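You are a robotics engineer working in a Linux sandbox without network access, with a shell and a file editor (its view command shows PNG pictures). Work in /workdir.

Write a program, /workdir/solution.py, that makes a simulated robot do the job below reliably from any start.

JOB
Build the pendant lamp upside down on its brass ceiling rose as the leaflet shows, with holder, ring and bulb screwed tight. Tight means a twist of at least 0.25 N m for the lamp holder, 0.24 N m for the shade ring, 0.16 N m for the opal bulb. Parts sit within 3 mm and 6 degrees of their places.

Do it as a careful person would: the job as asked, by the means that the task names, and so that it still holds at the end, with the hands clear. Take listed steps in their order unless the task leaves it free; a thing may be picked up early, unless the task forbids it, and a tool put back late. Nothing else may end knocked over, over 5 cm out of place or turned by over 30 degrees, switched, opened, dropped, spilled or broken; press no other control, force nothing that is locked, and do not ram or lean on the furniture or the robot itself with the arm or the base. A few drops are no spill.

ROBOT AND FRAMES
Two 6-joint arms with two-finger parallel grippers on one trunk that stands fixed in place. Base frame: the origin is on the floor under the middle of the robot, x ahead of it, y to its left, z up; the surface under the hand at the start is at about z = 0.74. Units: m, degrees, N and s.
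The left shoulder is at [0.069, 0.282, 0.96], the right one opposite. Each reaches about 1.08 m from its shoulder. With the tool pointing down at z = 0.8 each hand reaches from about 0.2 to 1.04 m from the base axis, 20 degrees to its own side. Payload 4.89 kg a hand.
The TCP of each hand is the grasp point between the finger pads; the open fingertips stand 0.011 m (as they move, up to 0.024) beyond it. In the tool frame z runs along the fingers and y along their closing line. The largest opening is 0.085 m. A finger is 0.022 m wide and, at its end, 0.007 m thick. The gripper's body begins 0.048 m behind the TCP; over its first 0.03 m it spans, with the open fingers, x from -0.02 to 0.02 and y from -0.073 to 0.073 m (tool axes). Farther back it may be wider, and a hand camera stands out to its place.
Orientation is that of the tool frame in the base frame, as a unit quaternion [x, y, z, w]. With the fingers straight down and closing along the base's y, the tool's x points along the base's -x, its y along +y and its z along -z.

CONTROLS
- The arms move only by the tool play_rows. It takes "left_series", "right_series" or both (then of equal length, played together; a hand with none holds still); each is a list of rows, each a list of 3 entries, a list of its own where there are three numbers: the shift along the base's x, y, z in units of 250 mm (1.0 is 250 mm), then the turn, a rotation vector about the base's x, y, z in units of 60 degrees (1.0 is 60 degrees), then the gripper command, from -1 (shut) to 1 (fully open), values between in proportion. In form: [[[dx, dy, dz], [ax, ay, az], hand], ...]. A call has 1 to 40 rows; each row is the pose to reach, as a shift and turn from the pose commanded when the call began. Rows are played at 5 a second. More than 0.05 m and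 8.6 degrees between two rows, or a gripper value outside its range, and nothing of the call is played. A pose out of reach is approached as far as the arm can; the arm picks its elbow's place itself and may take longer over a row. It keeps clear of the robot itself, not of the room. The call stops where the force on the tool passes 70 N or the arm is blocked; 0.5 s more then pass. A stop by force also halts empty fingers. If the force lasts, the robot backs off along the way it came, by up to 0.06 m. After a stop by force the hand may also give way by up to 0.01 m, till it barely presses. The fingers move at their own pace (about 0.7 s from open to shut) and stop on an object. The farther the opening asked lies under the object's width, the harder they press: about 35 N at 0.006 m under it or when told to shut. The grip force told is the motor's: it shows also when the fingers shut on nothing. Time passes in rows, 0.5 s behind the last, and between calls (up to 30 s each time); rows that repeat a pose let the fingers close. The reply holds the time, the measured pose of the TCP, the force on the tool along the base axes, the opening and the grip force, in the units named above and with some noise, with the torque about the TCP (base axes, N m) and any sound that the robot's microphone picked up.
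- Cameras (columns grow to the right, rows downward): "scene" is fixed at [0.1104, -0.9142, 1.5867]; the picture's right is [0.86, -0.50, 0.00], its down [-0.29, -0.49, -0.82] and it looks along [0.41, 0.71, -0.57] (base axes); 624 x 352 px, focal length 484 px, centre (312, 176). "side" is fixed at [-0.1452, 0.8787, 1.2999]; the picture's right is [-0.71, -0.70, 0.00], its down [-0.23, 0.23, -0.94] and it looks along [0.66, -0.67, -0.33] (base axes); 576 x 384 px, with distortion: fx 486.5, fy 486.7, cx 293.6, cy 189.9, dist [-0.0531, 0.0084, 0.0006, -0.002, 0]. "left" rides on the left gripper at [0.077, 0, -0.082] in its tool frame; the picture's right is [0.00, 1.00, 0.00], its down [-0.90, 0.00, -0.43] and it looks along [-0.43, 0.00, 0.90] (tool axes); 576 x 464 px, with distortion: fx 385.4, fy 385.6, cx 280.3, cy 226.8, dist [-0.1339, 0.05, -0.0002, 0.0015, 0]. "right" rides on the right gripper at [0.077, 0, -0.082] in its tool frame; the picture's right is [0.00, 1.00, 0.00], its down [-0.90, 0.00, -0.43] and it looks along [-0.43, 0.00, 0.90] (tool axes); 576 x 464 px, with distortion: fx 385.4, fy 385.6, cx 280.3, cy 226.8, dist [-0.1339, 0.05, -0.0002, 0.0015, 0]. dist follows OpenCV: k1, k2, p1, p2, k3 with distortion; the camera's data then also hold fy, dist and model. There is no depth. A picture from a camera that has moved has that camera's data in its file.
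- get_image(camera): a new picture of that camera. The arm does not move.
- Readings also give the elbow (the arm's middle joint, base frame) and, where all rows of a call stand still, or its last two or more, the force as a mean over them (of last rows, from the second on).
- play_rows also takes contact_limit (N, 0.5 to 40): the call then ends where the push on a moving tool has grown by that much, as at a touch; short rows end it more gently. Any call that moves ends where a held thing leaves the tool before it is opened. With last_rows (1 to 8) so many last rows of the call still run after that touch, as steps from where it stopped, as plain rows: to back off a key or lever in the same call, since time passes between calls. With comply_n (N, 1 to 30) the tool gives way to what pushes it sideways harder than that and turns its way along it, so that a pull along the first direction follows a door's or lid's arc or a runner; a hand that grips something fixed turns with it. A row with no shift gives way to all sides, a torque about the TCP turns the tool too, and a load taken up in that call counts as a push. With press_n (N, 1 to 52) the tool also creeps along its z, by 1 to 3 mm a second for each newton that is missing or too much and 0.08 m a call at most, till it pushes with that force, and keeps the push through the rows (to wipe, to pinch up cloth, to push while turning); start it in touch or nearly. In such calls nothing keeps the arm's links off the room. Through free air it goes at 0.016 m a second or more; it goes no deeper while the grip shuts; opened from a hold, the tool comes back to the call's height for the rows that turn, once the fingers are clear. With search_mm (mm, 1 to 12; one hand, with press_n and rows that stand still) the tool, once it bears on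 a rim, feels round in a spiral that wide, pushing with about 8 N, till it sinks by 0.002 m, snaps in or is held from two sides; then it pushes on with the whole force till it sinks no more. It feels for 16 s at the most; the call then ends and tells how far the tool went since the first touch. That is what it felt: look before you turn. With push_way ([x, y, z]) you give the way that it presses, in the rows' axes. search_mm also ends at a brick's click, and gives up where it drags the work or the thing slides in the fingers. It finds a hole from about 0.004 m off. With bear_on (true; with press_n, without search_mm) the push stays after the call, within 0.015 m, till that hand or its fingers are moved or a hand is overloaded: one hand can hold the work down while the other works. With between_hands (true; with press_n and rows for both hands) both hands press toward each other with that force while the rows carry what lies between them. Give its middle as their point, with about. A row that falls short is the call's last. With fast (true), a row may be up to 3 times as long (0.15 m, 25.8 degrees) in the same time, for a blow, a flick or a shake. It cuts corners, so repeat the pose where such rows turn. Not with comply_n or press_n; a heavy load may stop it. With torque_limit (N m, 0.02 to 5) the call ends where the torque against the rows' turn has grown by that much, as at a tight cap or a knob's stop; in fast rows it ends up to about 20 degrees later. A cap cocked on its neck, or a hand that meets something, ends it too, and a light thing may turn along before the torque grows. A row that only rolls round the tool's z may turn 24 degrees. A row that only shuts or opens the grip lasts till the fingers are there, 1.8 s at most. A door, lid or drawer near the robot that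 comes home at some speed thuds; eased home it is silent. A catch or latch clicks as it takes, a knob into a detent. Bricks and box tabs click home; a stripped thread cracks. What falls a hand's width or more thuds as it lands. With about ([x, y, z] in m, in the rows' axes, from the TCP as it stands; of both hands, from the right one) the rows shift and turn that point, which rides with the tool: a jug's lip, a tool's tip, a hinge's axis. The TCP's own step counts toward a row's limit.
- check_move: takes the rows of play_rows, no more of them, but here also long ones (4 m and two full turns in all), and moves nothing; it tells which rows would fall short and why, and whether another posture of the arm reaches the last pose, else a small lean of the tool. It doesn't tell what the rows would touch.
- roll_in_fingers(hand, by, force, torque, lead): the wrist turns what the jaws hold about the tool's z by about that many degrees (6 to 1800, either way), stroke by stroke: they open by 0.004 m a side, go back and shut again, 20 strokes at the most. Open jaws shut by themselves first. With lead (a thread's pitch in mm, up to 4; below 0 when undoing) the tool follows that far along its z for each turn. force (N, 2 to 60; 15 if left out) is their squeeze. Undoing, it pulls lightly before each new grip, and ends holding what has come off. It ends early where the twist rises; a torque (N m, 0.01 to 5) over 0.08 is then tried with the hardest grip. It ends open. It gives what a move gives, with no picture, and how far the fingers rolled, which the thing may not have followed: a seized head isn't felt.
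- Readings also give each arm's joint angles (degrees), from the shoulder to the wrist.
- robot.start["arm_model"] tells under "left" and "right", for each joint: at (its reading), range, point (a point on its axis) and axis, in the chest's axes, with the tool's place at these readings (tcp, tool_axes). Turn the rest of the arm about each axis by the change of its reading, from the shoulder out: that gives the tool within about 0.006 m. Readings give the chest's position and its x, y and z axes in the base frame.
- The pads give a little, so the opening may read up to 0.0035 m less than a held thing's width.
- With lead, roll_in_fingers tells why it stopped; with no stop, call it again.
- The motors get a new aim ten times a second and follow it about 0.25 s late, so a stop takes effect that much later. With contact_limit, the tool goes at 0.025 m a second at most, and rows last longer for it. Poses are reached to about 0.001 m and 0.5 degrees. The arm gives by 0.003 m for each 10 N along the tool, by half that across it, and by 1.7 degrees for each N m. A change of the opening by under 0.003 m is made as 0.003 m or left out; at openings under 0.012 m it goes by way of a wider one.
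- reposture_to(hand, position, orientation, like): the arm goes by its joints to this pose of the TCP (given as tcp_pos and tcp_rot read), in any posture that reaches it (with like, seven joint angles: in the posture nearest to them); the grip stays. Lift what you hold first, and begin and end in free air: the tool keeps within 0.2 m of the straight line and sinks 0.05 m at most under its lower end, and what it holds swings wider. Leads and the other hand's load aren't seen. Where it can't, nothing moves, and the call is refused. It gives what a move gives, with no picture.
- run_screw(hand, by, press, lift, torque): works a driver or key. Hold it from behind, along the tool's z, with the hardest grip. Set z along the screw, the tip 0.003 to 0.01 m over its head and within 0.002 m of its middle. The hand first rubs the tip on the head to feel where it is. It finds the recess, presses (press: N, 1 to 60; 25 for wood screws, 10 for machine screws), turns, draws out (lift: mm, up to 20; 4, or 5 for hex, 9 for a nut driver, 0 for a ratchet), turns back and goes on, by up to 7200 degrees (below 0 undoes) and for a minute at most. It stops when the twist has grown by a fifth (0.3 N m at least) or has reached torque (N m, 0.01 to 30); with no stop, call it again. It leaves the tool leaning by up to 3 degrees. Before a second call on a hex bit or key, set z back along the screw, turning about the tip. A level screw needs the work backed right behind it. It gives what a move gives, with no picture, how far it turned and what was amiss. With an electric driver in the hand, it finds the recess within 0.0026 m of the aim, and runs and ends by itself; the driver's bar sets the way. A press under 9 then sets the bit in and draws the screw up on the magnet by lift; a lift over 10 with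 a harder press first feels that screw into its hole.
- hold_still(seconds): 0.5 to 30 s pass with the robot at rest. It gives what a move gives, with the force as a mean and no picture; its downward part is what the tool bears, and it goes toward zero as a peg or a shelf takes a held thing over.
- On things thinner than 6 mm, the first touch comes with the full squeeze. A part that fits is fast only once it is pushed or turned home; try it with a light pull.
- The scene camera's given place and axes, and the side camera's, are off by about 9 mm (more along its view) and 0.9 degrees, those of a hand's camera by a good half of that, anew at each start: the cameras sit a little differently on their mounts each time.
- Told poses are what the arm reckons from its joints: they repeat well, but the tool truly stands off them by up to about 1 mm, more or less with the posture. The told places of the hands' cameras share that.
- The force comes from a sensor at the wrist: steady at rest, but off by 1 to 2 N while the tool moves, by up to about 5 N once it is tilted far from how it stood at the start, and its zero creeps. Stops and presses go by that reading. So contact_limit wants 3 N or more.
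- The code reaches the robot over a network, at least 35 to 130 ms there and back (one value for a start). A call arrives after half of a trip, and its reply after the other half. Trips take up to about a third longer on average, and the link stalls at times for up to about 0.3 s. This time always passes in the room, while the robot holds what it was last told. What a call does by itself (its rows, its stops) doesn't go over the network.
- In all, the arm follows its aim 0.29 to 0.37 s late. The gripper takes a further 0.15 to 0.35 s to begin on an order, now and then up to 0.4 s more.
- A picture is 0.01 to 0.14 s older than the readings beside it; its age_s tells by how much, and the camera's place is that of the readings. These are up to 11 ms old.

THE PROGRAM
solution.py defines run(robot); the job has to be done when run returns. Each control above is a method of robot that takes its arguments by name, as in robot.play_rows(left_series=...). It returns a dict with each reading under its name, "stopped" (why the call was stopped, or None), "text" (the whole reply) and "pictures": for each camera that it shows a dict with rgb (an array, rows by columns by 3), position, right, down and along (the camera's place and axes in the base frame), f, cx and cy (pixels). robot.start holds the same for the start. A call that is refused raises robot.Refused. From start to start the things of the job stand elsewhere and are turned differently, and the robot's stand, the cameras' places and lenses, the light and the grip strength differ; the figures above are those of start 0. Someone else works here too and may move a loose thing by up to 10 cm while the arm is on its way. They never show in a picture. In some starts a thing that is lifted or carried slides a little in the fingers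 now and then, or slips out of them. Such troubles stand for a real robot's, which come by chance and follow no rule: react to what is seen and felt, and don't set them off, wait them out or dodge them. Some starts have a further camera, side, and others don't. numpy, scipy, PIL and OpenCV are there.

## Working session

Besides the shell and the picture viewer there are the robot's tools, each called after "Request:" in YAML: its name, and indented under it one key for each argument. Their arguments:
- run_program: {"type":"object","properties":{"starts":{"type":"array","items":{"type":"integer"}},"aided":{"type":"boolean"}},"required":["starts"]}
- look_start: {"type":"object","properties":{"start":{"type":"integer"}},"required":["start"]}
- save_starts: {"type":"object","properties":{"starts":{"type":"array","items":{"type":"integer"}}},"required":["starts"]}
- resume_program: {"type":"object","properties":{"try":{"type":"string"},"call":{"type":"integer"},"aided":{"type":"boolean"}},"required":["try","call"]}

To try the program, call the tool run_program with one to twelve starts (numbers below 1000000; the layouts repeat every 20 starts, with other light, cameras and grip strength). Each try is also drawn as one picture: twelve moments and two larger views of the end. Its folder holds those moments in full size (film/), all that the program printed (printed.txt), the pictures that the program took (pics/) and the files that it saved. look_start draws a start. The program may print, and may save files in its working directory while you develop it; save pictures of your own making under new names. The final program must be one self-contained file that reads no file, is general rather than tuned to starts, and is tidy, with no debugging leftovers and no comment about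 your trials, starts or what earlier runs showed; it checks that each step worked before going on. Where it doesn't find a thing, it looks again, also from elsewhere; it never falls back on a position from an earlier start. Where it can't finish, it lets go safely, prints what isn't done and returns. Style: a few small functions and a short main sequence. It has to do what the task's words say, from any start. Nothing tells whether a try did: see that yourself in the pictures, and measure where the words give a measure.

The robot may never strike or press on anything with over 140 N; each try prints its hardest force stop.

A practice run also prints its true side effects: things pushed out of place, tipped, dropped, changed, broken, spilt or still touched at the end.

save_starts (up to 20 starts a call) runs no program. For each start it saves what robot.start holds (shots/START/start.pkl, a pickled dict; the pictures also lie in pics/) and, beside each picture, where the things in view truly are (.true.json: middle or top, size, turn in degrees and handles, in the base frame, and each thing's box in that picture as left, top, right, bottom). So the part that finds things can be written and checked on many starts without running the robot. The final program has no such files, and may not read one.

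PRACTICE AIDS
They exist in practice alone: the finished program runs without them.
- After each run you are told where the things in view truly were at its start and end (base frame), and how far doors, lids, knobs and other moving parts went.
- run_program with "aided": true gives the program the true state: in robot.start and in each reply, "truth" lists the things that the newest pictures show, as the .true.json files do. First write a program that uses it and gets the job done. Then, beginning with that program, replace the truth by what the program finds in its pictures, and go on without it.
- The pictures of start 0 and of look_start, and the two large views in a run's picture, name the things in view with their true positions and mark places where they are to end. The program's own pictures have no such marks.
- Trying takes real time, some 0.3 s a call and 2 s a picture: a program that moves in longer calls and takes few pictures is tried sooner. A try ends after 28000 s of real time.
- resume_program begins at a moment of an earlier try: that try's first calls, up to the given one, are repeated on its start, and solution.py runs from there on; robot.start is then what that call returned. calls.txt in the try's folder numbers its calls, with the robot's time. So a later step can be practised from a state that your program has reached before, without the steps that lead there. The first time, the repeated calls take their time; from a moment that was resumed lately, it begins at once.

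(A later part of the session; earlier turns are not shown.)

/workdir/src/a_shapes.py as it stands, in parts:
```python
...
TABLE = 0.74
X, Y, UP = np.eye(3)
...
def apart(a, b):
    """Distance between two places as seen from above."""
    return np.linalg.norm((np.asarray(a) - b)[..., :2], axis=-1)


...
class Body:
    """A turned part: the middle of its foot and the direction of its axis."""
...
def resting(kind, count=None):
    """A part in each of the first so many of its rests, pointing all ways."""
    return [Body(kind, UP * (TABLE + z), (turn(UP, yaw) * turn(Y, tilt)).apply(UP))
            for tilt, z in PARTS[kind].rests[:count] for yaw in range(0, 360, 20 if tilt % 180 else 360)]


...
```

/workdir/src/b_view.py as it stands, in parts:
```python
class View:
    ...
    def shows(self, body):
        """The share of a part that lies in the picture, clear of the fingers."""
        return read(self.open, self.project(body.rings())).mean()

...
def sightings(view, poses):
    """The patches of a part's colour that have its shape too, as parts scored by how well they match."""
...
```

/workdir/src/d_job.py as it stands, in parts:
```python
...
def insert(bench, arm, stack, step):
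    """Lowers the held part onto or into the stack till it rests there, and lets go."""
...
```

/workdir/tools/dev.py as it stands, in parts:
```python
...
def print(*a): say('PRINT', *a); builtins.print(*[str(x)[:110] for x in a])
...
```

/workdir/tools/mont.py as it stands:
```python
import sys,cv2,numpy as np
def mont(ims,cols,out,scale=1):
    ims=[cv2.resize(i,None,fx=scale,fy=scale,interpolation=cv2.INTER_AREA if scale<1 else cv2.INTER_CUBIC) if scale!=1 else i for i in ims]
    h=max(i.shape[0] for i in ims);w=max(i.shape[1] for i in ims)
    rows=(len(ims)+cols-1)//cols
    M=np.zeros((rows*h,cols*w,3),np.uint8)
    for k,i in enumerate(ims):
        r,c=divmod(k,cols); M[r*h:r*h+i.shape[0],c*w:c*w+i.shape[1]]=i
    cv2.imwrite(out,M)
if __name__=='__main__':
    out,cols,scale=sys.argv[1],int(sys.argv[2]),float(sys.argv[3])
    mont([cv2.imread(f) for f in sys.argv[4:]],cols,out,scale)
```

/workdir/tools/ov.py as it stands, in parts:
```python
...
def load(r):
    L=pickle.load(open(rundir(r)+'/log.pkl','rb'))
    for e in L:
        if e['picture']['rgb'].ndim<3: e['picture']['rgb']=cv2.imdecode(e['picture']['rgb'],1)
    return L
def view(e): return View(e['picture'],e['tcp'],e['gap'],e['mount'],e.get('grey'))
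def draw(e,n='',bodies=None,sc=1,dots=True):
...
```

```bash
cd /workdir && head -c 29000 src/d_job.py
```

```text
class Bench:
    """The two arms and what is known of the table: the lamp from its rose up, and the loose things."""

    def __init__(self, robot):
        self.arms = [Arm(robot, "left"), Arm(robot, "right")]
        self.troubles = (Trouble, robot.Refused)
        self.lamp, self.loose, self.boards, self.tried = [], [], [], []
        self.top = TABLE + 0.1

    def things(self):
        return self.lamp + self.loose + self.boards

    def known(self, kind):
        return [body for body in self.loose if body.kind == kind]

    def travel(self, arm, pos, rot, opening=0.085):
        """Sends the other arm home and takes this one to a pose."""
        for other in self.arms:
            if other is not arm and np.linalg.norm(other.pos - other.home) > 0.01:
                self.hop(other, other.home, DOWN)
        self.hop(arm, pos, rot, opening)

    def hop(self, arm, pos, rot, opening=0.085):
        """Goes up, over the top of everything and down again. Empty fingers take the opening on the way."""
        hang = 0 if arm.held is None else max(-r.apply(cloud([arm.held]))[:, 2].min() for r in (rot, arm.rot))
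        ceiling = self.top + max(hang, 0.025) + 0.02 if apart(arm.aim, pos) > 0.01 else max(pos[2], arm.aim[2])
        over, wrist = arm.in_reach(at_height(pos, max(ceiling, pos[2])), rot), arm.posture(pos, rot)[1]
        arm.rise(ceiling)
        arm.opening = arm.opening if arm.held else opening
        if abs(wrist - arm.wrist) > 100:  # the short way round might run the wrist into its stop
            arm.spin(-arm.wrist, pace=8 if arm.held else 20)
            arm.go(over, rot * turn(UP, wrist))
        arm.go(over, rot)
        if np.linalg.norm(arm.aim - pos) > 2 * MM:
            arm.go(pos, rot)

    def survey(self, arm, sweep=0):
        """Pictures of the arm's half of the table; each sweep takes them from other places."""
        x, z, ys = [(0.62, 0.45, (0.24, 0.42, 0.06)), (0.72, 0.38, (0.5, 0.32, 0.14, -0.04)), (0.52, 0.38, (0.48, 0.26, 0.02))][sweep]
        rot, views = turn(Y, 15) * DOWN, []
        for y in ys:
            self.travel(arm, np.array([x, y * arm.sign, TABLE + z]) - rot.apply(CAMERA_AT), rot)
            views.append(arm.look())
        return views

    def take_stock(self, views, rests=1):
        """Updates the loose things from these pictures; returns those that they show."""
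        seen = [group[0] for group in landmarks(views, PARTS, rests) if group[0].score > 0.4]
        seen = [body for body in seen if not any(
            read(body.view.shadow(part), body.view.project(body.skin())).mean() > 0.4 for part in self.lamp)]
        for kind in PARTS:
            found = [body for body in seen if body.kind == kind]
            found += [old for old in self.known(kind) if all(apart(old.middle, new.middle) > 0.04 for new in found)]
            count = 1 + (kind == "gasket") - sum(body.kind == kind for body in self.lamp)
            self.loose = [body for body in self.loose if body.kind != kind] + found[:count]
        return [body for body in seen if body in self.loose]

    def sweeps(self, near):
        """Surveys, one after the other, first by the arm that is nearer to a place."""
        for sweep in range(3):
            for arm in sorted(self.arms, key=lambda arm: apart(arm.shoulder, near)):
                yield self.survey(arm, sweep)

    def search(self, kind, near=X):
        for views in self.sweeps(near):
            if any(body.kind == kind for body in self.take_stock(views, None)):
                return
        raise Trouble(f"the {kind} is nowhere to be seen")


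def get_bearings(bench):
    """Learns how each hand's camera sits on its mount, and where the things are."""
    pictures = []
    for arm in bench.arms:
        bench.hop(arm, arm.home, DOWN)
    for arm in bench.arms:
        for sweep in range(3):
            views = bench.survey(arm, sweep)
            things = sorted((group[0] for group in landmarks(views, ("rose", "gallery", "block", "ring"))), key=lambda b: b.kind != "rose")
            for thing in things[sweep:sweep + 1]:
                hub = arm.in_reach(at_height(thing.foot, TABLE + 0.2), DOWN) - UP * 0.055
                for yaw in (-80, 0, 80):
                    bench.travel(arm, hub, turn(UP, yaw) * DOWN)
                    views.append(arm.look())
            mount = calibrate(views) if things[sweep:] else None
            if mount is not None:
                break
        need(mount is not None, f"the {arm.side} camera's pictures don't agree")
        arm.mount = mount
        pictures += [View(view.picture, view.tcp, view.gap, mount, view.grey) for view in views]
    bench.take_stock(pictures)
    bench.boards = [Body("board", at_height(gasket.foot, TABLE)) for gasket in bench.known("gasket")]


def spread(kind):
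    """The opening with which the fingers go round a part."""
    return PARTS[kind].width + {"gasket": 0.011, "bulb": 0.012}.get(kind, 0.016)


def grasps(body):
    """Poses of the TCP in which a part can be taken, each with a cost."""
    part = PARTS[body.kind]
    if 45 < body.tilt < 135:
        heading, round_head = np.degrees(np.arctan2(body.axis[1], body.axis[0])), body.kind == "bulb"
        centre = body.along(0.0515 if round_head else body.height / 2)
        for lean, flip, skew in product(range(0, 50, 10), (0, 180), range(-36, 37, 12) if round_head else [0]):
            rot = turn(UP, heading + skew) * turn(Y, lean) * turn(UP, flip) * DOWN
            beyond = tip_reach(part.width) - (0.013 if round_head else 0.003)
            yield centre - rot.apply(UP) * beyond, rot, (40 - lean + abs(skew)) / 8 + 6 * (bool(flip) == round_head)
        return
    for lean in (0, -6, -12, -18, -26, 12, 24):
        for yaw in range(0, 360, 15):
            rot = turn(UP, yaw) * turn(Y, lean) * DOWN
            tips = body.middle + UP * (part.tips - body.height / 2 + 0.008 * abs(np.sin(np.radians(lean))))
            for side in {part.off_axis, -part.off_axis}:
                yield tips + rot.apply([0, side, -tip_reach(part.width)]), rot, abs(lean) / 5


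def upright_pose(held, foot, yaw):
    """The pose of the TCP that stands a held part upright at a place."""
    rot = turn(UP, yaw) * Rot.align_vectors([UP], [DOWN.apply(held.axis)])[0] * DOWN
    return foot - rot.apply(held.foot), rot


def plan_grasp(bench, body, goal):
    """The arm and the pose with which a part is best taken, to be stood up at the goal."""
    floor = body.foot[2] if body.kind == "gasket" else TABLE
    tree, options = obstacles([thing for thing in bench.things() if thing is not body], floor), []
    for pos, rot, cost in grasps(body):
        cost += crowding(tree, pos, rot, spread(body.kind)) + 2 * sum((rot * old.inv()).magnitude() < 0.3 for old in bench.tried)
        held = body.moved(-pos, rot.inv(), pos)
        ends = [upright_pose(held, goal, yaw) for yaw in (-60, -20, 20, 60)]
        for arm in bench.arms:
            strain = arm.strain(pos + UP * 0.06, rot) + min(arm.strain(*end) for end in ends)
            options.append((cost + strain, arm, pos, rot))
    cost, *best = min(options, key=lambda option: option[0])
    need(cost < 100, f"the {body.kind} is out of reach")
    return best


def recognise(view, body, others):
    """The part in a close picture, in whichever rest it lies near its supposed place, or None."""
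    found = [refine(view, body, 8 * MM, others)]
    if found[0].support < 0.75:
        found += [refine(view, new, MM, others) for new in sightings(view, resting(body.kind)) if apart(new.middle, body.middle) < 0.04]
    best = max(found, key=lambda new: new.support)
    return best if best.support > 0.5 and view.paint(best, others) > 0.35 else None


def approach(bench, kind, goal=None):
    """Brings an open hand over a loose part and looks; returns the arm, the part and the pose to take it in."""
    for _ in range(5):
        if not bench.known(kind):
            bench.search(kind)
        old = min(bench.known(kind), key=lambda body: apart(body.middle, X if goal is None else goal))
        arm, pos, rot = plan_grasp(bench, old, old.foot if goal is None else goal)
        bench.travel(arm, at_height(pos, cloud([old])[:, 2].max() + 0.055), rot, spread(kind))
        body = recognise(arm.look(), old, bench.lamp + bench.known("block") * (kind == "bulb"))
        bench.loose.remove(old)
        if body is None:
            bench.search(kind, old.middle)
            continue
        bench.loose.append(body)
        if apart(body.middle, old.middle) < 0.008 and body.axis @ old.axis > 0.98:
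            spin = Rot.align_vectors([body.axis], [old.axis])[0]
            return arm, body, body.foot + spin.apply(pos - old.foot), spin * rot
    raise Trouble(f"the {kind} isn't where it seems to be")


def pick(bench, kind, goal, lift=0.06):
    """Takes a loose part up; returns the arm that holds it."""
    arm, body, pos, rot = approach(bench, kind, goal)
    bench.tried.append(rot)
    arm.settle(at_height(pos, arm.pos[2] - 0.02), rot)
    arm.touch_down(pos[2])
    need(arm.pos[2] < pos[2] + 3 * MM, f"the fingers met something on their way to the {kind}")
    arm.shut_on(kind)
    arm.held, arm.source = body.moved(-arm.pos, arm.rot.inv(), arm.pos), (pos, rot)
    bench.loose.remove(body)
    arm.go(arm.aim + UP * lift, speed=0.06)
    need(arm.grips(kind), f"the {kind} slipped out of the fingers")
    return arm


def check_hold(arm, view, others):
    """Measures how the part now sits in the fingers; returns it in the base frame, without support if it doesn't show."""
    x, y, z = view.tool.as_matrix().T
    old = best = arm.held.moved(view.tcp, view.tool, np.zeros(3))
    slips = np.random.default_rng(0).normal(size=(80, 3)) * np.linspace(0, 1, 80)[:, None] * [7 * MM, 35, 6]
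    for sag, swing, twist in slips:
        guess = old.moved(-UP * abs(sag), turn(y, swing) * turn(z, twist), view.tcp + z * (0.008 if old.kind == "bulb" else 0.016))
        guess = slide(view, guess, x * 4 * MM, y * 2 * MM, others)
        guess = fit(view, guess, freedoms([x * 3 * MM, y * 2 * MM, z * 2 * MM], [y * 3, x]), others)
        if guess.support > max(best.support + 0.04, 0.58):
            best = guess
        if best.support > 0.7:
            break
    arm.held = best.moved(-view.tcp, view.tool.inv(), view.tcp)
    return best


def follow(view, stack, others=()):
    """Shifts a stack of parts to where the picture shows it; tells whether it does."""
    guide = next((i for i, body in enumerate(stack) if body.kind == "holder"), 0)
    widest, found = np.argmax([body.radius for body in stack]), False
    for i in (widest, guide):
        rest = [*stack[:i], *stack[i + 1:], *others]
        new = refine(view, stack[i], MM if found else 8 * MM, rest)
        if new.support > 0.55 and view.paint(new, rest) > 0.3:
            stack[:], found = [body.moved(new.foot - stack[i].foot) for body in stack], True
    return found


def find_stack(bench, stack):
    """Looks over the table for a stack that has been moved."""
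    widest = max(stack, key=lambda body: body.radius)
    for views in bench.sweeps(widest.foot):
        best = max((new for view in views for new in sightings(view, [widest])), key=lambda new: new.score, default=None)
        if best is not None and best.score > 0.25:
            stack[:] = [body.moved(best.foot - widest.foot) for body in stack]
            return
    raise Trouble(f"the {widest.kind} is nowhere to be seen")


def best_yaw(bench, arm, low, high, shunned):
    """The heading of the hand with which the held part is best lowered between two places."""
    tree = obstacles(bench.things())
    return min(range(-150, 151, 10), key=lambda yaw: arm.strain(*upright_pose(arm.held, high, yaw))
               + crowding(tree, *upright_pose(arm.held, low, yaw), spread(arm.held.kind)) * (low[2] < TABLE + 0.02)
               + sum(abs(yaw - other) < 35 for other in shunned))


def line_up(bench, arm, stack, step):
    """Carries the held part to just over the stack's mouth, by what the camera shows of both."""
    low, shunned = step.mouth + 0.015, []
    hover = high = max(low, cloud(stack)[:, 2].max() - TABLE + 0.014)
    for _ in range(6):
        yaw = best_yaw(bench, arm, stack[0].along(step.rest), stack[0].along(step.mouth + 0.03), shunned)
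        bench.travel(arm, *upright_pose(arm.held, stack[0].along(hover), yaw))
        view, seen = arm.look(), list(stack)
        need(arm.grips(step.kind), f"the {step.kind} slipped out of the fingers")
        load = check_hold(arm, view, stack)
        if not follow(view, seen, [load]):
            find_stack(bench, stack)
            hover, shunned = high, shunned + [yaw]
            continue
        if view.tool.apply(UP)[2] < -0.88 or apart(seen[0].foot, stack[0].foot) > 3 * MM:  # a slanting look places it less well
            stack[:] = seen
        if not load.support:
            shunned.append(yaw)
        elif load.tilt < 3 and apart(load.foot, stack[0].foot) < 5 * MM and hover == low:
            return arm.settle(*upright_pose(arm.held, stack[0].along(step.mouth + 0.005), yaw))
        hover = low
    raise Trouble(f"the {step.kind} can't be lined up")


def insert(bench, arm, stack, step):
    """Lowers the held part onto or into the stack till it rests there, and lets go."""
    for attempt in range(4):
        line_up(bench, arm, stack, step)
        rest = arm.pos[2] - arm.load().foot[2] + TABLE + step.rest
        arm.touch_down(rest - 6 * MM)
        if arm.pos[2] > rest + 2.5 * MM and arm.grips(step.kind):
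            if attempt:
                arm.stay(3, press_n=5, search_mm=3, push_way=[0, 0, -1])
            arm.touch_down(rest - 6 * MM)
        if arm.pos[2] < rest + 2.5 * MM or not arm.grips(step.kind):
            arm.open(PARTS[step.kind].width + (0.008 if step.kind == "gasket" else 0.014))
            return
    raise Trouble(f"the {step.kind} doesn't go on")


def measure(view, lamp, step):
    """The step's part as a picture shows it on the lamp, anywhere from its seat up to the mouth, or None."""
    found = []
    for z in np.arange(step.seat, step.mouth + 4 * MM, 6 * MM):
        guess = slide(view, Body(step.kind, lamp[0].along(z)), UP * 3 * MM, view.tool.apply(Y) * MM, lamp)
        found.append(fit(view, guess, freedoms([X * MM, Y * MM, UP * 3 * MM]), lamp))
    return max((body for body in found if body.support > 0.41 and view.paint(body, lamp) > 0.25),
               key=lambda body: body.support, default=None)


def inspect(bench, step, wrist=0):
    """Looks at the lamp with the nearer hand, first with the wrist at this angle; returns the arm and the step's part, if seen."""
    seen = False
    for angle in (wrist, wrist - 50, wrist - 100):
        arm = min(bench.arms, key=lambda arm: apart(arm.shoulder, bench.lamp[0].foot) + 0.1 * apart(arm.pos, bench.lamp[0].foot))
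        part = Body(step.kind, bench.lamp[0].along(step.rest))
        over = at_height(part.foot, max(TABLE + step.mouth, part.foot[2] + part.height) + 0.03)
        bench.travel(arm, over, turn(UP, angle - arm.posture(over, DOWN)[1]) * DOWN, max(spread(step.kind), 0.06))
        view = arm.look()
        seen = follow(view, bench.lamp, [part])
        if not seen:
            find_stack(bench, bench.lamp)
        elif body := measure(view, bench.lamp, step):
            return arm, body
    need(seen, "the lamp isn't where it seems to be")
    return arm, None


def take_hold(arm, body):
    """Grips a part on the lamp from straight above; returns the twist that the idle wrist reads."""
    part = PARTS[body.kind]
    pos = body.along(part.tips + tip_reach(part.width))
    arm.settle(at_height(pos, arm.aim[2]), arm.aim_rot)
    arm.touch_down(pos[2])
    need(arm.pos[2] < pos[2] + 3 * MM, f"the fingers met something on their way to the {body.kind}")
    arm.stay(3)
    idle = arm.torque[2]
    arm.shut_on(body.kind)
    return idle


def let_go(arm, kind):
    """Takes the push off without turning back, and opens."""
    arm.go(at_height(arm.aim, max(arm.aim[2], arm.pos[2] - MM)))
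    arm.open(PARTS[kind].width + 0.014)


def tighten(arm, body, twist):
    """Turns a snug part on in small steps, pressing so that the rose holds on the table; tells whether it is tight."""
    idle, z, felt = take_hold(arm, body), arm.pos[2], [0]
    for press in np.linspace(8, 28, 21):
        arm.spin(-4, pace=2.1, press_n=float(press))
        felt.append(arm.torque[2] - idle)
        if arm.pos[2] < z - 4 * MM:
            return False
        if felt[-1] > twist and max(felt[:-1]) > 0.86 * twist:
            return True
    return False


def screw(bench, step):
    """Screws a part that rests on its thread down to its seat, and tight with as much to spare as the grip allows."""
    snug, tight, spare = False, False, 1.5
    for _ in range(14):
        arm, body = inspect(bench, step, 60 if snug else 160)
        need(body, f"the {step.kind} isn't on its thread")
        body = Body(step.kind, at_height(bench.lamp[0].foot, max(body.foot[2], TABLE + step.seat)))
        if snug and body.foot[2] < TABLE + step.seat + 2 * MM:
            tight, spare = tighten(arm, body, spare * step.twist), max(spare - 0.05, 1.25)
        else:
            take_hold(arm, body)
            if snug:  # it binds above its seat
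                arm.spin(100, pace=12, press_n=2)
            snug = not arm.spin(-160 - arm.wrist, pace=12, press_n=5, torque_limit=0.1)
        let_go(arm, step.kind)
        if tight:
            return
    raise Trouble(f"the {step.kind} doesn't get tight")


def pat_down(bench, arm, step):
    """Pushes a gasket down the holder with the fingertips."""
    arm.opening = 0.043
    for _ in range(2):
        over = bench.lamp[0].along(step.mouth + 0.035)
        arm.settle(over, Rot.align_vectors([-UP], [arm.aim_rot.apply(UP)])[0] * arm.aim_rot)
        arm.touch_down(TABLE + step.seat + tip_reach(arm.opening))
        arm.go(over)
        arm.spin(-90 * np.sign(arm.wrist))


def fit_part(bench, step):
    """One step of the leaflet, checked with the camera. A second try first sees how far the first has come."""
    body = inspect(bench, step)[1] if bench.tried else None
    if body is None or body.foot[2] > TABLE + step.rest + 2.5 * MM:
        if body:
            bench.loose.append(body)
        elif step.kind == "bulb":
            stand_bulb(bench)
        arm = pick(bench, step.kind, bench.lamp[0].along(step.mouth + 0.03))
        try:
            insert(bench, arm, bench.lamp, step)
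        finally:
            bench.top = max(bench.top, TABLE + step.mouth + Body(step.kind, UP).height)
    if step.twist:
        screw(bench, step)
    arm, body = inspect(bench, step)
    if step.kind == "gasket" and (body is None or body.foot[2] > TABLE + step.seat + 2 * MM):
        pat_down(bench, arm, step)
        body = inspect(bench, step)[1]
    need(body and abs(body.foot[2] - TABLE - step.seat) < 2.5 * MM, f"the {step.kind} isn't on its seat")
    bench.lamp.append(Body(step.kind, bench.lamp[0].along(step.seat)))


def stand_bulb(bench):
    """Stands the bulb, if it lies, in its wooden block, from where it can be taken from above."""
    if approach(bench, "bulb")[1].tilt > 45:
        block = [approach(bench, "block")[1]]
        insert(bench, pick(bench, "bulb", block[0].along(0.06)), block, INTO_BLOCK)
        bench.loose = [body for body in bench.loose if body.kind != "block"]
        bench.loose += block + [Body("bulb", block[0].along(INTO_BLOCK.seat))]
        need(approach(bench, "bulb")[1].tilt < 45, "the bulb doesn't stand in its block")


def building_site(bench, rose):
    """A place to which the rose has a free way, that the arms reach well and where the shade won't hang over later parts."""
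    middles = np.array([thing.middle for thing in bench.things()])
    xs, ys = (np.arange(low + 0.03, high - 0.03, 0.005) for low, high in zip(middles.min(0)[:2], middles.max(0)[:2]))
    spots = np.array([rose.foot] + [(x, y, TABLE) for x in xs for y in ys])
    reach = np.array([apart(spots, arm.shoulder) for arm in bench.arms])
    cost = apart(spots, rose.foot) + 3 * np.maximum(reach.max(0) - 0.87, 0) + 30 * np.maximum(reach.min(0) - 0.85, 0)
    for kind in ("ring", "block", "gasket"):
        room = np.max([apart(spots, body.middle) for body in bench.known(kind)] or [1], axis=0)
        cost += 10 * np.maximum(0.15 - room, 0)
    tree = cKDTree(cloud([thing for thing in bench.things() if thing is not rose])[:, :2])
    for spot in spots[np.argsort(cost)[:np.sum(cost < cost[0] - 0.04)]]:
        room = tree.query(np.linspace(rose.foot, spot, 12)[1:, :2])[0] - rose.radius
        if room.min() > 0.004 and room[-1] > 0.015:
            return spot
    return rose.foot


def set_down(bench, arm, z):
    """Lowers what the hand holds to where the TCP has this height, and lets go."""
    arm.touch_down(z - 4 * MM)
    bench.loose.append(arm.load())
    arm.open(spread(arm.held.kind))


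def place_rose(bench):
    """Leaves the rose where there is room to build on it, or else shifts it there, just off the table."""
    rose = approach(bench, "rose")[1]
    site = building_site(bench, rose)
    if apart(site, rose.foot) > MM:
        arm = pick(bench, "rose", site, lift=0.008)
        arm.go(arm.aim + at_height(site - arm.load().foot, 0), speed=0.04)
        set_down(bench, arm, arm.source[0][2])
        bench.loose[-1] = Body("rose", site)
        rose = approach(bench, "rose")[1]
    bench.loose.remove(rose)
    bench.lamp.append(rose)


def free_hands(bench):
    """Puts back what a hand still holds, and opens both."""
    for arm in bench.arms:
        if arm.held is not None and arm.squeeze > 8 and arm.gap > 1.5 * MM:
            pos, rot = arm.source
            bench.travel(arm, pos + UP * 0.03, rot)
            set_down(bench, arm, pos[2])
        else:
            arm.open(min(arm.gap + 0.012, 0.085))


def retire(bench):
    free_hands(bench)
    for arm in bench.arms:
        bench.hop(arm, arm.home, DOWN)


def persist(bench, task, *details):
    """Tries a task a few times; tells whether it was done."""
    bench.tried = []
    for attempt in range(5):
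        try:
            if attempt:
                free_hands(bench)
            task(bench, *details)
            return True
        except bench.troubles as trouble:
            print(f"Trouble: {trouble}.")
    return False


def run(robot):
    bench, todo = Bench(robot), list(STEPS)
    if persist(bench, get_bearings) and persist(bench, place_rose):
        persist(bench, stand_bulb)
        while todo and persist(bench, fit_part, todo[0]):
            todo.pop(0)
    persist(bench, retire)
    print("Not fitted: " + ", ".join(step.kind for step in todo) + "." if todo else "The lamp is built.")
```

```bash
cd /workdir && cat tools/dev.py tools/ov.py tools/ed.py tr.sh tools/tt.py tools/data.py tools/lay.py; ls runs | tail -30; ls runs/020_start30 | head
```

```text
# ---------------------------------------------------------------- development aids
import pickle, time, functools, builtins
np.set_printoptions(suppress=True, precision=4, linewidth=200)
LOG, TRACE, NOW = [], [], [0]
def say(*a): TRACE.append(f'{NOW[0]:.0f} '+' '.join(str(x) for x in a))
def print(*a): say('PRINT', *a); builtins.print(*[str(x)[:110] for x in a])
_look = Arm.look
def _logged_look(self):
    gi = self.robot.get_image; box = {}
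    class Spy:
        @staticmethod
        def get_image(camera): box.update(gi(camera=camera)); return box
    real, self.robot = self.robot, Spy
    try: v = _look(self)
    finally: self.robot = real
    v.n = len(LOG)
    LOG.append(dict(picture=v.picture, tcp=v.tcp, gap=v.gap, mount=self.mount.copy(), grey=v.grey, side=self.side, t=self.reply['t'], bodies=[], truth=box.get('truth')))
    say('  look', v.n)
    return v
Arm.look = _logged_look
def mark(v, *bodies):
    if hasattr(v, 'n'): LOG[v.n]['bodies'] += [(b.kind, b.foot, b.axis, b.support) for b in bodies if b is not None]
def state(a):
    return ' '.join(str(x) for x in (a.side[0], (a.pos*1000).round(1), 'tilt', round(float(np.degrees(np.arccos(min(1,-a.rot.apply(UP)[2])))),1), 'F', a.force, 'T', a.torque[2], 'gap', round(a.gap*1000, 1), a.squeeze, 'w', a.wrist, (a.reply['stopped'] or '').replace('stopped in row','stop').replace(' hand)',')')[:120], extra(a.reply)))
def show(a, tag=''): say(tag, state(a))
def extra(r):
    return ' | '.join(l for l in r['text'].split('\n') if not l.startswith(('left_', 'right_', 't:', 'chest', 'stopped')) and 'joints allow' not in l)[:200]
_play = Arm.play; CALLS = [0]
def _logged_play(self, steps, **o):
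    r = _play(self, steps, **o); NOW[0] = self.reply['t']; CALLS[0] += 1
    say('    play', CALLS[0]+len(LOG), ','.join(f'{k[:5]}={v}' for k, v in o.items()), state(self)); return r
Arm.play = _logged_play
Body.__repr__ = lambda b: f"<{b.kind} {((b.foot-UP*TABLE)*1000).round(1)}" + (f" ax {b.axis.round(3)}" if b.tilt > .01 else '') + f" s{b.support:.2f}>"
Arm.__repr__ = lambda a: a.side
def wrap(name, after=None):
    f = globals().get(name)
    if f is None: return
    @functools.wraps(f)
    def g(*a, **k):
        if after is None: say('>>', name, *[x.kind if isinstance(x, Step) else x for x in a if isinstance(x, (str, Step, Arm))])
        r = f(*a, **k)
        if after: after(r, *a)
        return r
    globals()[name] = g
for n in 'get_bearings pick insert screw tighten pat_down fit_part stand_bulb place_rose set_down find_stack retire free_hands'.split(): wrap(n)
wrap('recognise', lambda r, v, b, o: (mark(v, r or b), say('  recognise', b, r, r and round(v.paint(r, o), 2))))
wrap('check_hold', lambda r, a, v, o: (mark(v, r), say('  hold', r, a.held)))
wrap('follow', lambda r, v, s, o=(): (mark(v, *s), say('  follow', r, s[0])))
wrap('measure', lambda r, v, lamp, st: (r and mark(v, r), LOG[v.n].update(inspect=STEPS.index(st), lamp=lamp[0].foot), say('  measure', r, r and round(v.paint(r, lamp), 2))))
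wrap('calibrate', lambda r, v: say('  mount', None if r is None else (r*1000).round(1)))
wrap('building_site', lambda r, b, rose: say('  site', r, rose, b.loose))
wrap('plan_grasp', lambda r, b, body, g: say('  plan', body, r[0], r[1], (r[2]*DOWN.inv()).as_euler('ZYX', degrees=True).round(), np.round(r[0].posture(r[1], r[2]), 3)))
_run = run
def run(robot):
    t0 = time.process_time()
    try:
        _run(robot)
    finally:
        say('cpu', round(time.process_time()-t0))
        for e in LOG: e['picture'] = dict(e['picture'], rgb=cv2.imencode('.png', e['picture']['rgb'])[1])
        pickle.dump(LOG, open('log.pkl', 'wb')); open('trace.txt', 'w').write('\n'.join(TRACE)+'\n')
import sys,pickle,glob,numpy as np,cv2
from mont import mont
src=''.join(open(f).read() for f in sorted(glob.glob('/workdir/src/[abcd]*.py'))); exec(src)
def rundir(r): return sorted(glob.glob('/workdir/runs/'+(str(r) if '_' in str(r) else f'*_start{r}')))[-1]
def load(r):
    L=pickle.load(open(rundir(r)+'/log.pkl','rb'))
    for e in L:
        if e['picture']['rgb'].ndim<3: e['picture']['rgb']=cv2.imdecode(e['picture']['rgb'],1)
    return L
def view(e): return View(e['picture'],e['tcp'],e['gap'],e['mount'],e.get('grey'))
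def draw(e,n='',bodies=None,sc=1,dots=True):
    v=view(e); im=cv2.resize(e['picture']['rgb'][...,::-1].copy(),None,fx=sc,fy=sc,interpolation=cv2.INTER_CUBIC if sc>1 else cv2.INTER_AREA)
    B=bodies if bodies is not None else [Body(*b[:3]) for b in e['bodies']]
    if dots:
        cs,_=cv2.findContours(v.open.astype(np.uint8),cv2.RETR_LIST,cv2.CHAIN_APPROX_SIMPLE); cv2.drawContours(im,[(c*sc).astype(int) for c in cs],-1,(120,60,0))
        for b in B:
            for u in v.lines(b,[o for o in B if o is not b and o.kind!=b.kind])[1]:
                x,y=np.round((u+.5)*sc-.5).astype(int)
                if 0<=y<im.shape[0] and 0<=x<im.shape[1]: im[y,x]=(255,0,255)
    im=im[::-1,::-1].copy(); cv2.putText(im,f"{n} {e['side'][0]} t{e['t']:.0f}",(5,im.shape[0]-8),0,.5,(0,255,255)); return im
if __name__=='__main__':
    L=load(sys.argv[1]); sc=float(sys.argv[2]); cols=int(sys.argv[3]); idx=[int(i) for i in sys.argv[4:]] or range(len(L))
    mont([draw(L[i],i%len(L),sc=abs(sc),dots=sc>0) for i in idx],cols,'/workdir/tmp/a.png')
import re
class F:
    def __init__(s,k): import glob; s.p=glob.glob(f'/workdir/src/{k}_*.py')[0] if len(k)==1 else '/workdir/'+k; s.s=open(s.p).read()
    def swap(s,name,new):
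        m=re.search(r'^def '+name+r'\(.*?(?=^def |^class |\Z)',s.s,re.S|re.M); assert m,name
        s.s=s.s[:m.start()]+(new.strip('\n')+'\n\n\n' if new else '')+s.s[m.end():]; return s.save()
    def method(s,name,new):
        m=re.search(r'^    def '+name+r'\(.*?(?=\n\n    def |\n\n\n)',s.s,re.S|re.M); assert m,name
        s.s=s.s[:m.start()]+new.strip('\n')+s.s[m.end():]; return s.save()
    def rep(s,a,b):
        assert a in s.s,a
        s.s=s.s.replace(a,b); return s.save()
    def save(s):
        open(s.p,'w').write(s.s.rstrip('\n')+('\n' if '/d_' in s.p or 'tools' in s.p else '\n\n\n')); return s
#!/bin/bash
# usage: tr.sh run pattern before after [p]   (p: with plays)
d=$(ls -d /workdir/runs/*$([[ $1 == *_* ]] && echo $1 || echo _start$1) | tail -1)
if [ -n "$5" ]; then cat $d/trace.txt; else grep -v '    play' $d/trace.txt; fi | grep -m1 -B$3 -A$4 -- "$2" | cut -c1-${W:-170}
from ov import *
NAMES={'brass ceiling rose':'rose','brass collar':'collar','walnut sleeve':'sleeve','knurled spacer':'spacer','brass gallery':'gallery','shade gasket':'gasket','green glass shade':'shade','lamp holder':'holder','shade ring':'ring','opal bulb':'bulb','bulb holder':'block'}
def true_lamp(e):
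    """the lamp by truth (parts on their seats), and anything else over the rose"""
    T=[t for t in e['truth'] or [] if t['name'] in NAMES]
    r=[t for t in T if NAMES[t['name']]=='rose']
    if not r: return [],None
    c=np.array(r[0]['centre']); on=[t for t in T if apart(t['centre'],c)<.006 and t is not r[0]]
    seated=[]
    for st in STEPS:
        m=[t for t in on if NAMES[t['name']]==st.kind and abs(t['foot_top_z'][0]-TABLE-st.seat)<.0021]
        if not m: break
        on.remove(m[0]); seated.append(m[0])
    c=np.mean([t['centre'] for t in r+seated if NAMES[t['name']] in('rose','holder','ring')],0)
    lamp=[Body('rose',at_height(c,TABLE))]+[Body(st.kind,at_height(c,TABLE+st.seat)) for st in STEPS[:len(seated)]]
    ex=[Body(NAMES[t['name']],at_height(t['centre'],t['foot_top_z'][0])) for t in on]
    return lamp,(ex[0] if ex else None)
import glob,pickle,sys,numpy as np,cv2
from mont import mont
def log(s): return pickle.load(open(sorted(glob.glob(f'/workdir/runs/01[34]_start{s}/log.pkl'))[-1],'rb'))
NAMES={'brass ceiling rose':'rose','brass collar':'collar','walnut sleeve':'sleeve','knurled spacer':'spacer','brass gallery':'gallery','lamp holder':'holder','shade ring':'ring','shade gasket':'gasket','green glass shade':'shade','opal bulb':'bulb','bulb holder':'block'}
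def img(e): return e['picture']['rgb'][::-1,::-1,::-1].copy()
from ov import *
LAY=pickle.load(open('/workdir/tmp/layouts.pkl','rb'))
class R: Refused=KeyError
def bench(s):
    r=R(); r.start=pickle.load(open(f'/workdir/shots/{s}/start.pkl','rb')); B=Bench(r); B.loose=[Body(*b) for b in LAY[s]]
    B.boards=[Body("board", at_height(g.foot, TABLE)) for g in B.known("gasket")]; return B
if __name__=='__main__':
  import time
  for s in range(20):
    B=bench(s); b=B.known('bulb')[0]; t=time.time(); arm,pos,rot=plan_grasp(B,b,B.known('block')[0].along(.06)); t=time.time()-t
    e=(rot*DOWN.inv()).as_euler('ZYX',degrees=True); h=np.degrees(np.arctan2(b.axis[1],b.axis[0])); rose=B.known('rose')[0]
    print(s,arm.side,'head %.0f skew %.0f lean %.0f'%(h,(e[0]-h+180)%360-180,e[1]),'crowd %.1f strain %.1f'%(crowding(obstacles([o for o in B.things() if o is not b]),pos,rot,spread('bulb')),arm.strain(pos,rot)),np.round(arm.posture(pos,rot),2),'%.1fs'%t,'rose move %.0f'%(apart(building_site(B,rose),rose.foot)*1000))
014_start37
014_start38
014_start39
015_start0
016_start20
016_start21
016_start22
017_start20
017_start21
017_start22
017_start23
018_start24
018_start25
018_start26
018_start27
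018_start28
018_start29
019_start25
019_start26
019_start28
020_start30
020_start31
020_start32
020_start33
020_start34
020_start35
020_start36
020_start37
020_start38
020_start39
calls.txt
film
film.png
log.pkl
pics
printed.txt
solution.py
trace.txt
```

View /workdir/start0/pics/000_scene.png

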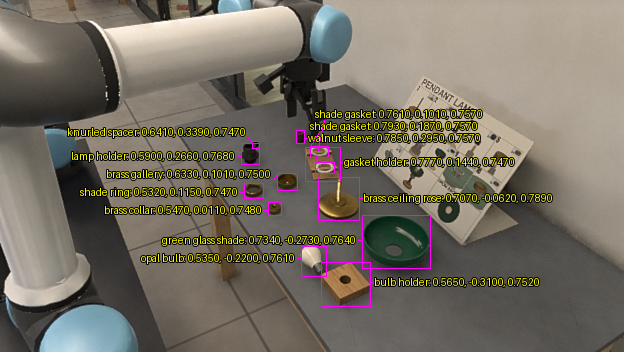

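```bash
cd /workdir && ./tr.sh 020_start32 "PRINT" 16 14; echo; ./tr.sh 020_start38 "PRINT" 8 14;  python3 - <<'E'
import sys; sys.path.insert(0,'tools')
from ov import *
A=load('020_start32'); B=load('020_start38'); C=load('020_start30')
ims=[draw(A[i],f'32/{i}',sc=.8,dots=False) for i in (71,72,73)]+[draw(B[i],f'38/{i}',sc=.8,dots=False) for i in (47,48,89)]+[draw(C[i],f'30/{i}',sc=.8,dots=False) for i in (46,66,94)]
mont(ims,3,'tmp/a.png')
print([t for t in A[73]['truth'] if 'gasket' in t['name']])
E
```

```text
549   plan <gasket [795.5 122.8  15. ] s0.76> left [0.8016 0.1455 0.778 ] [-15.   0.   0.] [ 0.682 -4.355]
560   look 59
560   recognise <gasket [795.5 122.8  15. ] s0.76> <gasket [795.3 122.1  15. ] s0.88> 0.92
569 >> insert left gasket
574   look 60
574   hold <gasket [756.6 -98.3 159.4] ax [0.024 0.006 1.   ] s0.87> <gasket [  -0.4  -23.  -715.8] ax [-0.013  0.016 -1.   ] s0.00>
574   follow True <rose [756. -99.   0.] s0.00>
591   look 61
591   follow True <rose [757.2 -99.3   0. ] s0.00>
591   measure <gasket [757.7 -98.6 114.3] s0.82> 0.92
591 >> fit_part shade
591 >> pick shade
591   plan <shade [ 847.2 -362.3    0. ] s0.80> right [ 0.8272 -0.4369  0.7938] [-15.   0.   0.] [ 0.66  -3.737]
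597   look 62
597   recognise <shade [ 847.2 -362.3    0. ] s0.80> <shade [ 845.9 -361.8    0. ] s0.87> 0.99
608 >> insert right shade
611 PRINT Trouble: the right arm stopped in row 6 (right hand): the held thing left the tool; the commanded pose is now the measured one.
611 >> free_hands
613 >> fit_part shade
616   look 63
616   follow True <rose [756.9 -99.5   0. ] s0.00>
616   measure None None
619   look 64
619   follow True <rose [757.1 -99.1   0. ] s0.00>
619   measure None None
622   look 65
622   follow True <rose [757.3 -99.    0. ] s0.00>
622   measure None None
622 >> pick shade
627   look 66
628   look 67

531   look 43
531   follow True <rose [804.2 -39.2   0. ] s0.00>
531   measure <holder [804.2 -39.   88.5] s0.84> 0.91
531 >> fit_part gasket
531 >> pick gasket
531   plan <gasket [929.5  67.4  15. ] s0.88> left [0.9307 0.0914 0.7791] [-15. -12.   0.] [ 0.773 -2.64 ]
544   look 44
544   recognise <gasket [929.5  67.4  15. ] s0.88> <gasket [929.2  67.2  15. ] s0.79> 0.81
552 PRINT Trouble: the fingers didn't get hold of the gasket.
552 >> free_hands
555 >> fit_part gasket
565   look 45
565   follow True <rose [803.9 -39.2   0. ] s0.00>
565   measure None None
568   look 46
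568   follow True <rose [804.1 -39.3   0. ] s0.00>
568   measure None None
570   look 47
570   follow True <rose [804.  -39.5   0. ] s0.00>
570   measure None None
570 >> pick gasket
570   plan <gasket [929.2  67.2  15. ] s0.79> left [0.9183 0.0886 0.7791] [ 15. -12.   0.] [ 0.772 28.798]
587   look 48
[{'name': 'shade gasket', 'centre': [0.843, 0.214, 0.757], 'size': [0.056, 0.053, 0.004], 'yaw': -63.0, 'tilt': 21, 'foot_top_z': [0.741, 0.772]}, {'name': 'shade gasket', 'centre': [0.758, -0.099, 0.856], 'size': [0.056, 0.053, 0.004], 'yaw': -104.0, 'tilt': 0, 'foot_top_z': [0.854, 0.858]}, {'name': 'gasket holder', 'centre': [0.813, 0.169, 0.747], 'size': [0.17, 0.08, 0.015], 'yaw': -112.0, 'tilt': 0, 'foot_top_z': [0.74, 0.755]}]
```

View /workdir/tmp/a.png

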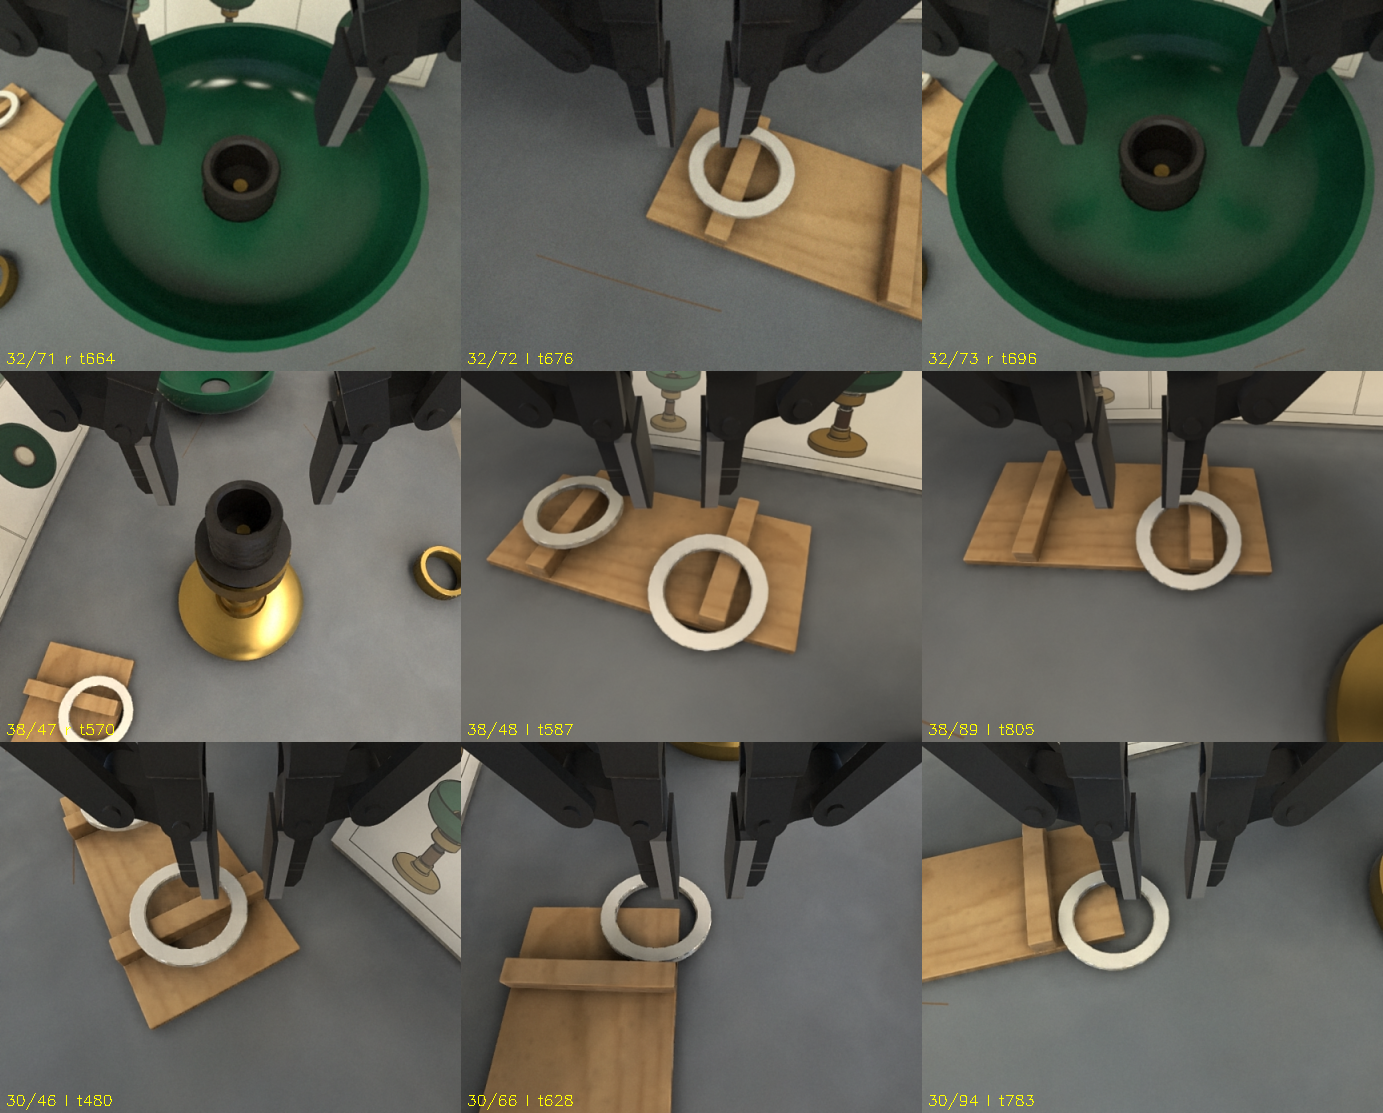

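```bash
cd /workdir && cp -r src old/src3 && grep -c pat_down runs/0{18,19,20}_*/trace.txt | tr '\n' ' '; grep -h PRINT runs/0{18,19,20}_*/trace.txt | cut -d' ' -f3- | cut -c1-90 | sed 's/row [0-9]*/row/' | sort | uniq -c | sort -rn; cat > tools/t6.py <<'E'
import sys; sys.path.insert(0,'tools')
from ov import *
import time
for r in sys.argv[1:]:
    r,idx=r.split(':'); L=load(r)
    for i in eval('np.r_['+idx.replace('-',':')+']'):
        e=L[i]; 
        if not e['mount'].any(): e['mount']=[x['mount'] for x in L if x['side']==e['side']][-1]
        v=view(e); T=[t for t in e['truth'] if t['name']=='shade gasket' and t['centre'][2]<.78]
        t0=time.time(); S=list(sightings(v,resting('gasket'))); t0=time.time()-t0
        out=[]
        for t in T:
            m=[s for s in S if apart(s.middle,t['centre'])<.03]; sh=v.shows(Body('gasket',np.array(t['centre'])-UP*.002))
            if sh<.5 and not m: continue
            out.append(f"tilt {t['tilt']} shows {sh:.1f}: "+' '.join(f"{((s.middle-t['centre'])*1000).round(1)} t{s.tilt:.0f} s{s.support:.2f}/{s.score:.2f}" for s in m)); S=[s for s in S if s not in m]
        if out or S: print(r,i,'z%.2f'%(v.eye[2]-TABLE),' | '.join(out),'false',[round(s.score,2) for s in S],'%.1fs'%t0)
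E
python3 tools/t6.py 020_start30:0-12 020_start32:0-12
```

```text
runs/018_start24/trace.txt:0 runs/018_start25/trace.txt:0 runs/018_start26/trace.txt:2 runs/018_start27/trace.txt:0 runs/018_start28/trace.txt:0 runs/018_start29/trace.txt:0 runs/019_start25/trace.txt:0 runs/019_start26/trace.txt:0 runs/019_start28/trace.txt:0 runs/020_start30/trace.txt:0 runs/020_start31/trace.txt:0 runs/020_start32/trace.txt:0 runs/020_start33/trace.txt:0 runs/020_start34/trace.txt:0 runs/020_start35/trace.txt:0 runs/020_start36/trace.txt:0 runs/020_start37/trace.txt:0 runs/020_start38/trace.txt:0 runs/020_start39/trace.txt:0      14 The lamp is built.
      9 Trouble: the gasket is nowhere to be seen.
      6 Trouble: the fingers met something on their way to the bulb.
      5 Trouble: the ring doesn't get tight.
      5 Trouble: the right arm stopped in row (right hand): the held thing left the tool; the co
      5 Trouble: the fingers didn't get hold of the bulb.
      3 Trouble: the fingers met something on their way to the gasket.
      2 Trouble: the left arm stopped in row (left hand): the held thing left the tool; the comm
      2 Trouble: the gasket isn't where it seems to be.
      2 Trouble: the gasket isn't on its seat.
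      2 Not fitted: gasket, ring, bulb.
      2 Not fitted: collar, sleeve, spacer, gallery, holder, gasket, shade, gasket, ring, bulb.
      1 ring 10 -11 -28 -18 -25 -18 -13 -12 -8 -8 -8 -6 -6 -6 -6 -8 -1 -6
      1 ring -32 -22 -20 -11 -9 -8 -8 -6 -5 -4 -4 -5 -4 -6 -6 -6 -5 -4
      1 ring -26 -28 -33 -19 -34 -38 -40 -37 -30 -28 -27 -23 -17 -15 -11 -10 -7 -7
      1 holder -32 -33 -32 -25 -33 -31 -33 -35 -36 -29 -17 -35 -26 -17 -12 -9 -7 -7
      1 holder -30 -32 -33 -30 -26 -21 -20 -18 -13 -14 -12 -11 -9 -7 -5 -4 -5 -4
      1 holder -30 -26 -24 -21 -18 -23 -29 -30 -32 -38 -37 -35 -21 -12 -10 -6 -6 -4
      1 bulb -21 -10 -23 -29 -29 -30 -27 -25 -24 -21 -21 -18 -10 -8 -8 -6 -7 -7
      1 bulb -19 -11 -3 -1 -23 -24 -19 -22 -20 -18 -18 -14 -6 -6 -4 -5 -5 -5
      1 bulb -16 -22 -28 -28 -27 -28 -23 -24 -19 -18 -16 -14 -7 -5 -5 -6 -5 -6
      1 Trouble: the shade can't be lined up.
      1 Trouble: the holder doesn't get tight.
      1 Trouble: the fingers met something on their way to the ring.
      1 Trouble: the fingers met something on their way to the holder.
      1 Trouble: the fingers didn't get hold of the gasket.
      1 Trouble: the collar isn't on its seat.
      1 Trouble: the bulb can't be lined up.
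      1 Not fitted: ring, bulb.
020_start30 0 z0.45 tilt 0 shows 0.8: [-0.5 -0.2 -0.1] t0 s0.98/0.57 | tilt 0 shows 1.0: [  4.8   1.7 -15.1] t0 s0.82/0.67 false [] 0.0s
020_start30 1 z0.45 tilt 0 shows 1.0: [  3.8  -1.  -15.1] t0 s0.86/0.68 | tilt 0 shows 1.0: [  4.6  -3.9 -15.1] t0 s0.86/0.66 false [np.float64(0.03)] 0.1s
020_start30 2 z0.45 tilt 0 shows 1.0: [  3.7  11.8 -15.1] t0 s0.68/0.50 | tilt 0 shows 0.9: [  4.4   8.5 -15.1] t0 s0.72/0.52 false [] 0.0s
020_start30 4 z0.23 tilt 0 shows 0.3: [ 11.3  13.6 -15.1] t0 s0.94/0.24 false [np.float64(0.03)] 0.0s
020_start30 5 z0.23 tilt 0 shows 1.0: [  5.   20.  -15.1] t0 s0.53/0.31 false [np.float64(0.1)] 0.0s
020_start30 8 z0.44 tilt 0 shows 0.3: [  5.5  12.1 -15.1] t0 s0.73/0.14 false [] 0.0s
020_start30 11 z0.22 tilt 0 shows 1.0: [ 0.7 -0.  -0.1] t0 s0.93/0.53 false [] 0.0s
020_start32 0 z0.45 tilt 0 shows 1.0: [  6.6  -1.2 -15.1] t0 s0.77/0.60 | tilt 0 shows 1.0: [  4.8  -4.2 -15.1] t0 s0.84/0.66 false [] 0.0s
020_start32 1 z0.45 tilt 0 shows 1.0: [  5.1  -9.9 -15.1] t0 s0.76/0.60 false [] 0.0s
020_start32 2 z0.45 tilt 0 shows 0.6: [  7.    4.5 -15.1] t0 s0.90/0.43 | tilt 0 shows 1.0: [  4.9   2.  -15.1] t0 s0.79/0.65 false [np.float64(0.15)] 0.1s
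020_start32 3 z0.23 tilt 0 shows 0.1: [ 10.4   0.6 -15.1] t0 s0.83/0.07 | tilt 0 shows 1.0: [-1.1  0.2 -0.1] t0 s0.85/0.59 false [] 0.0s
020_start32 4 z0.23 tilt 0 shows 0.7:  | tilt 0 shows 1.0: [ 12.5   1.6 -15.1] t0 s0.43/0.21 false [] 0.0s
020_start32 5 z0.23 tilt 0 shows 1.0: [-0.9 -0.1 -0.1] t0 s0.85/0.51 false [] 0.0s
020_start32 6 z0.45 tilt 0 shows 0.6: [  5.4  12.2 -15.1] t0 s0.77/0.37 false [] 0.0s
020_start32 7 z0.45  false [np.float64(0.12), np.float64(0.08)] 0.0s
020_start32 8 z0.45 tilt 0 shows 0.2: [  6.   10.6 -15.1] t0 s0.95/0.24 | tilt 0 shows 0.3: [  3.9   6.  -15.1] t0 s0.90/0.29 false [] 0.0s
020_start32 9 z0.22  false [np.float64(0.02)] 0.0s
020_start32 11 z0.22 tilt 0 shows 1.0: [-0.5  0.6 -0.1] t0 s0.88/0.63 false [np.float64(0.1)] 0.0s
```

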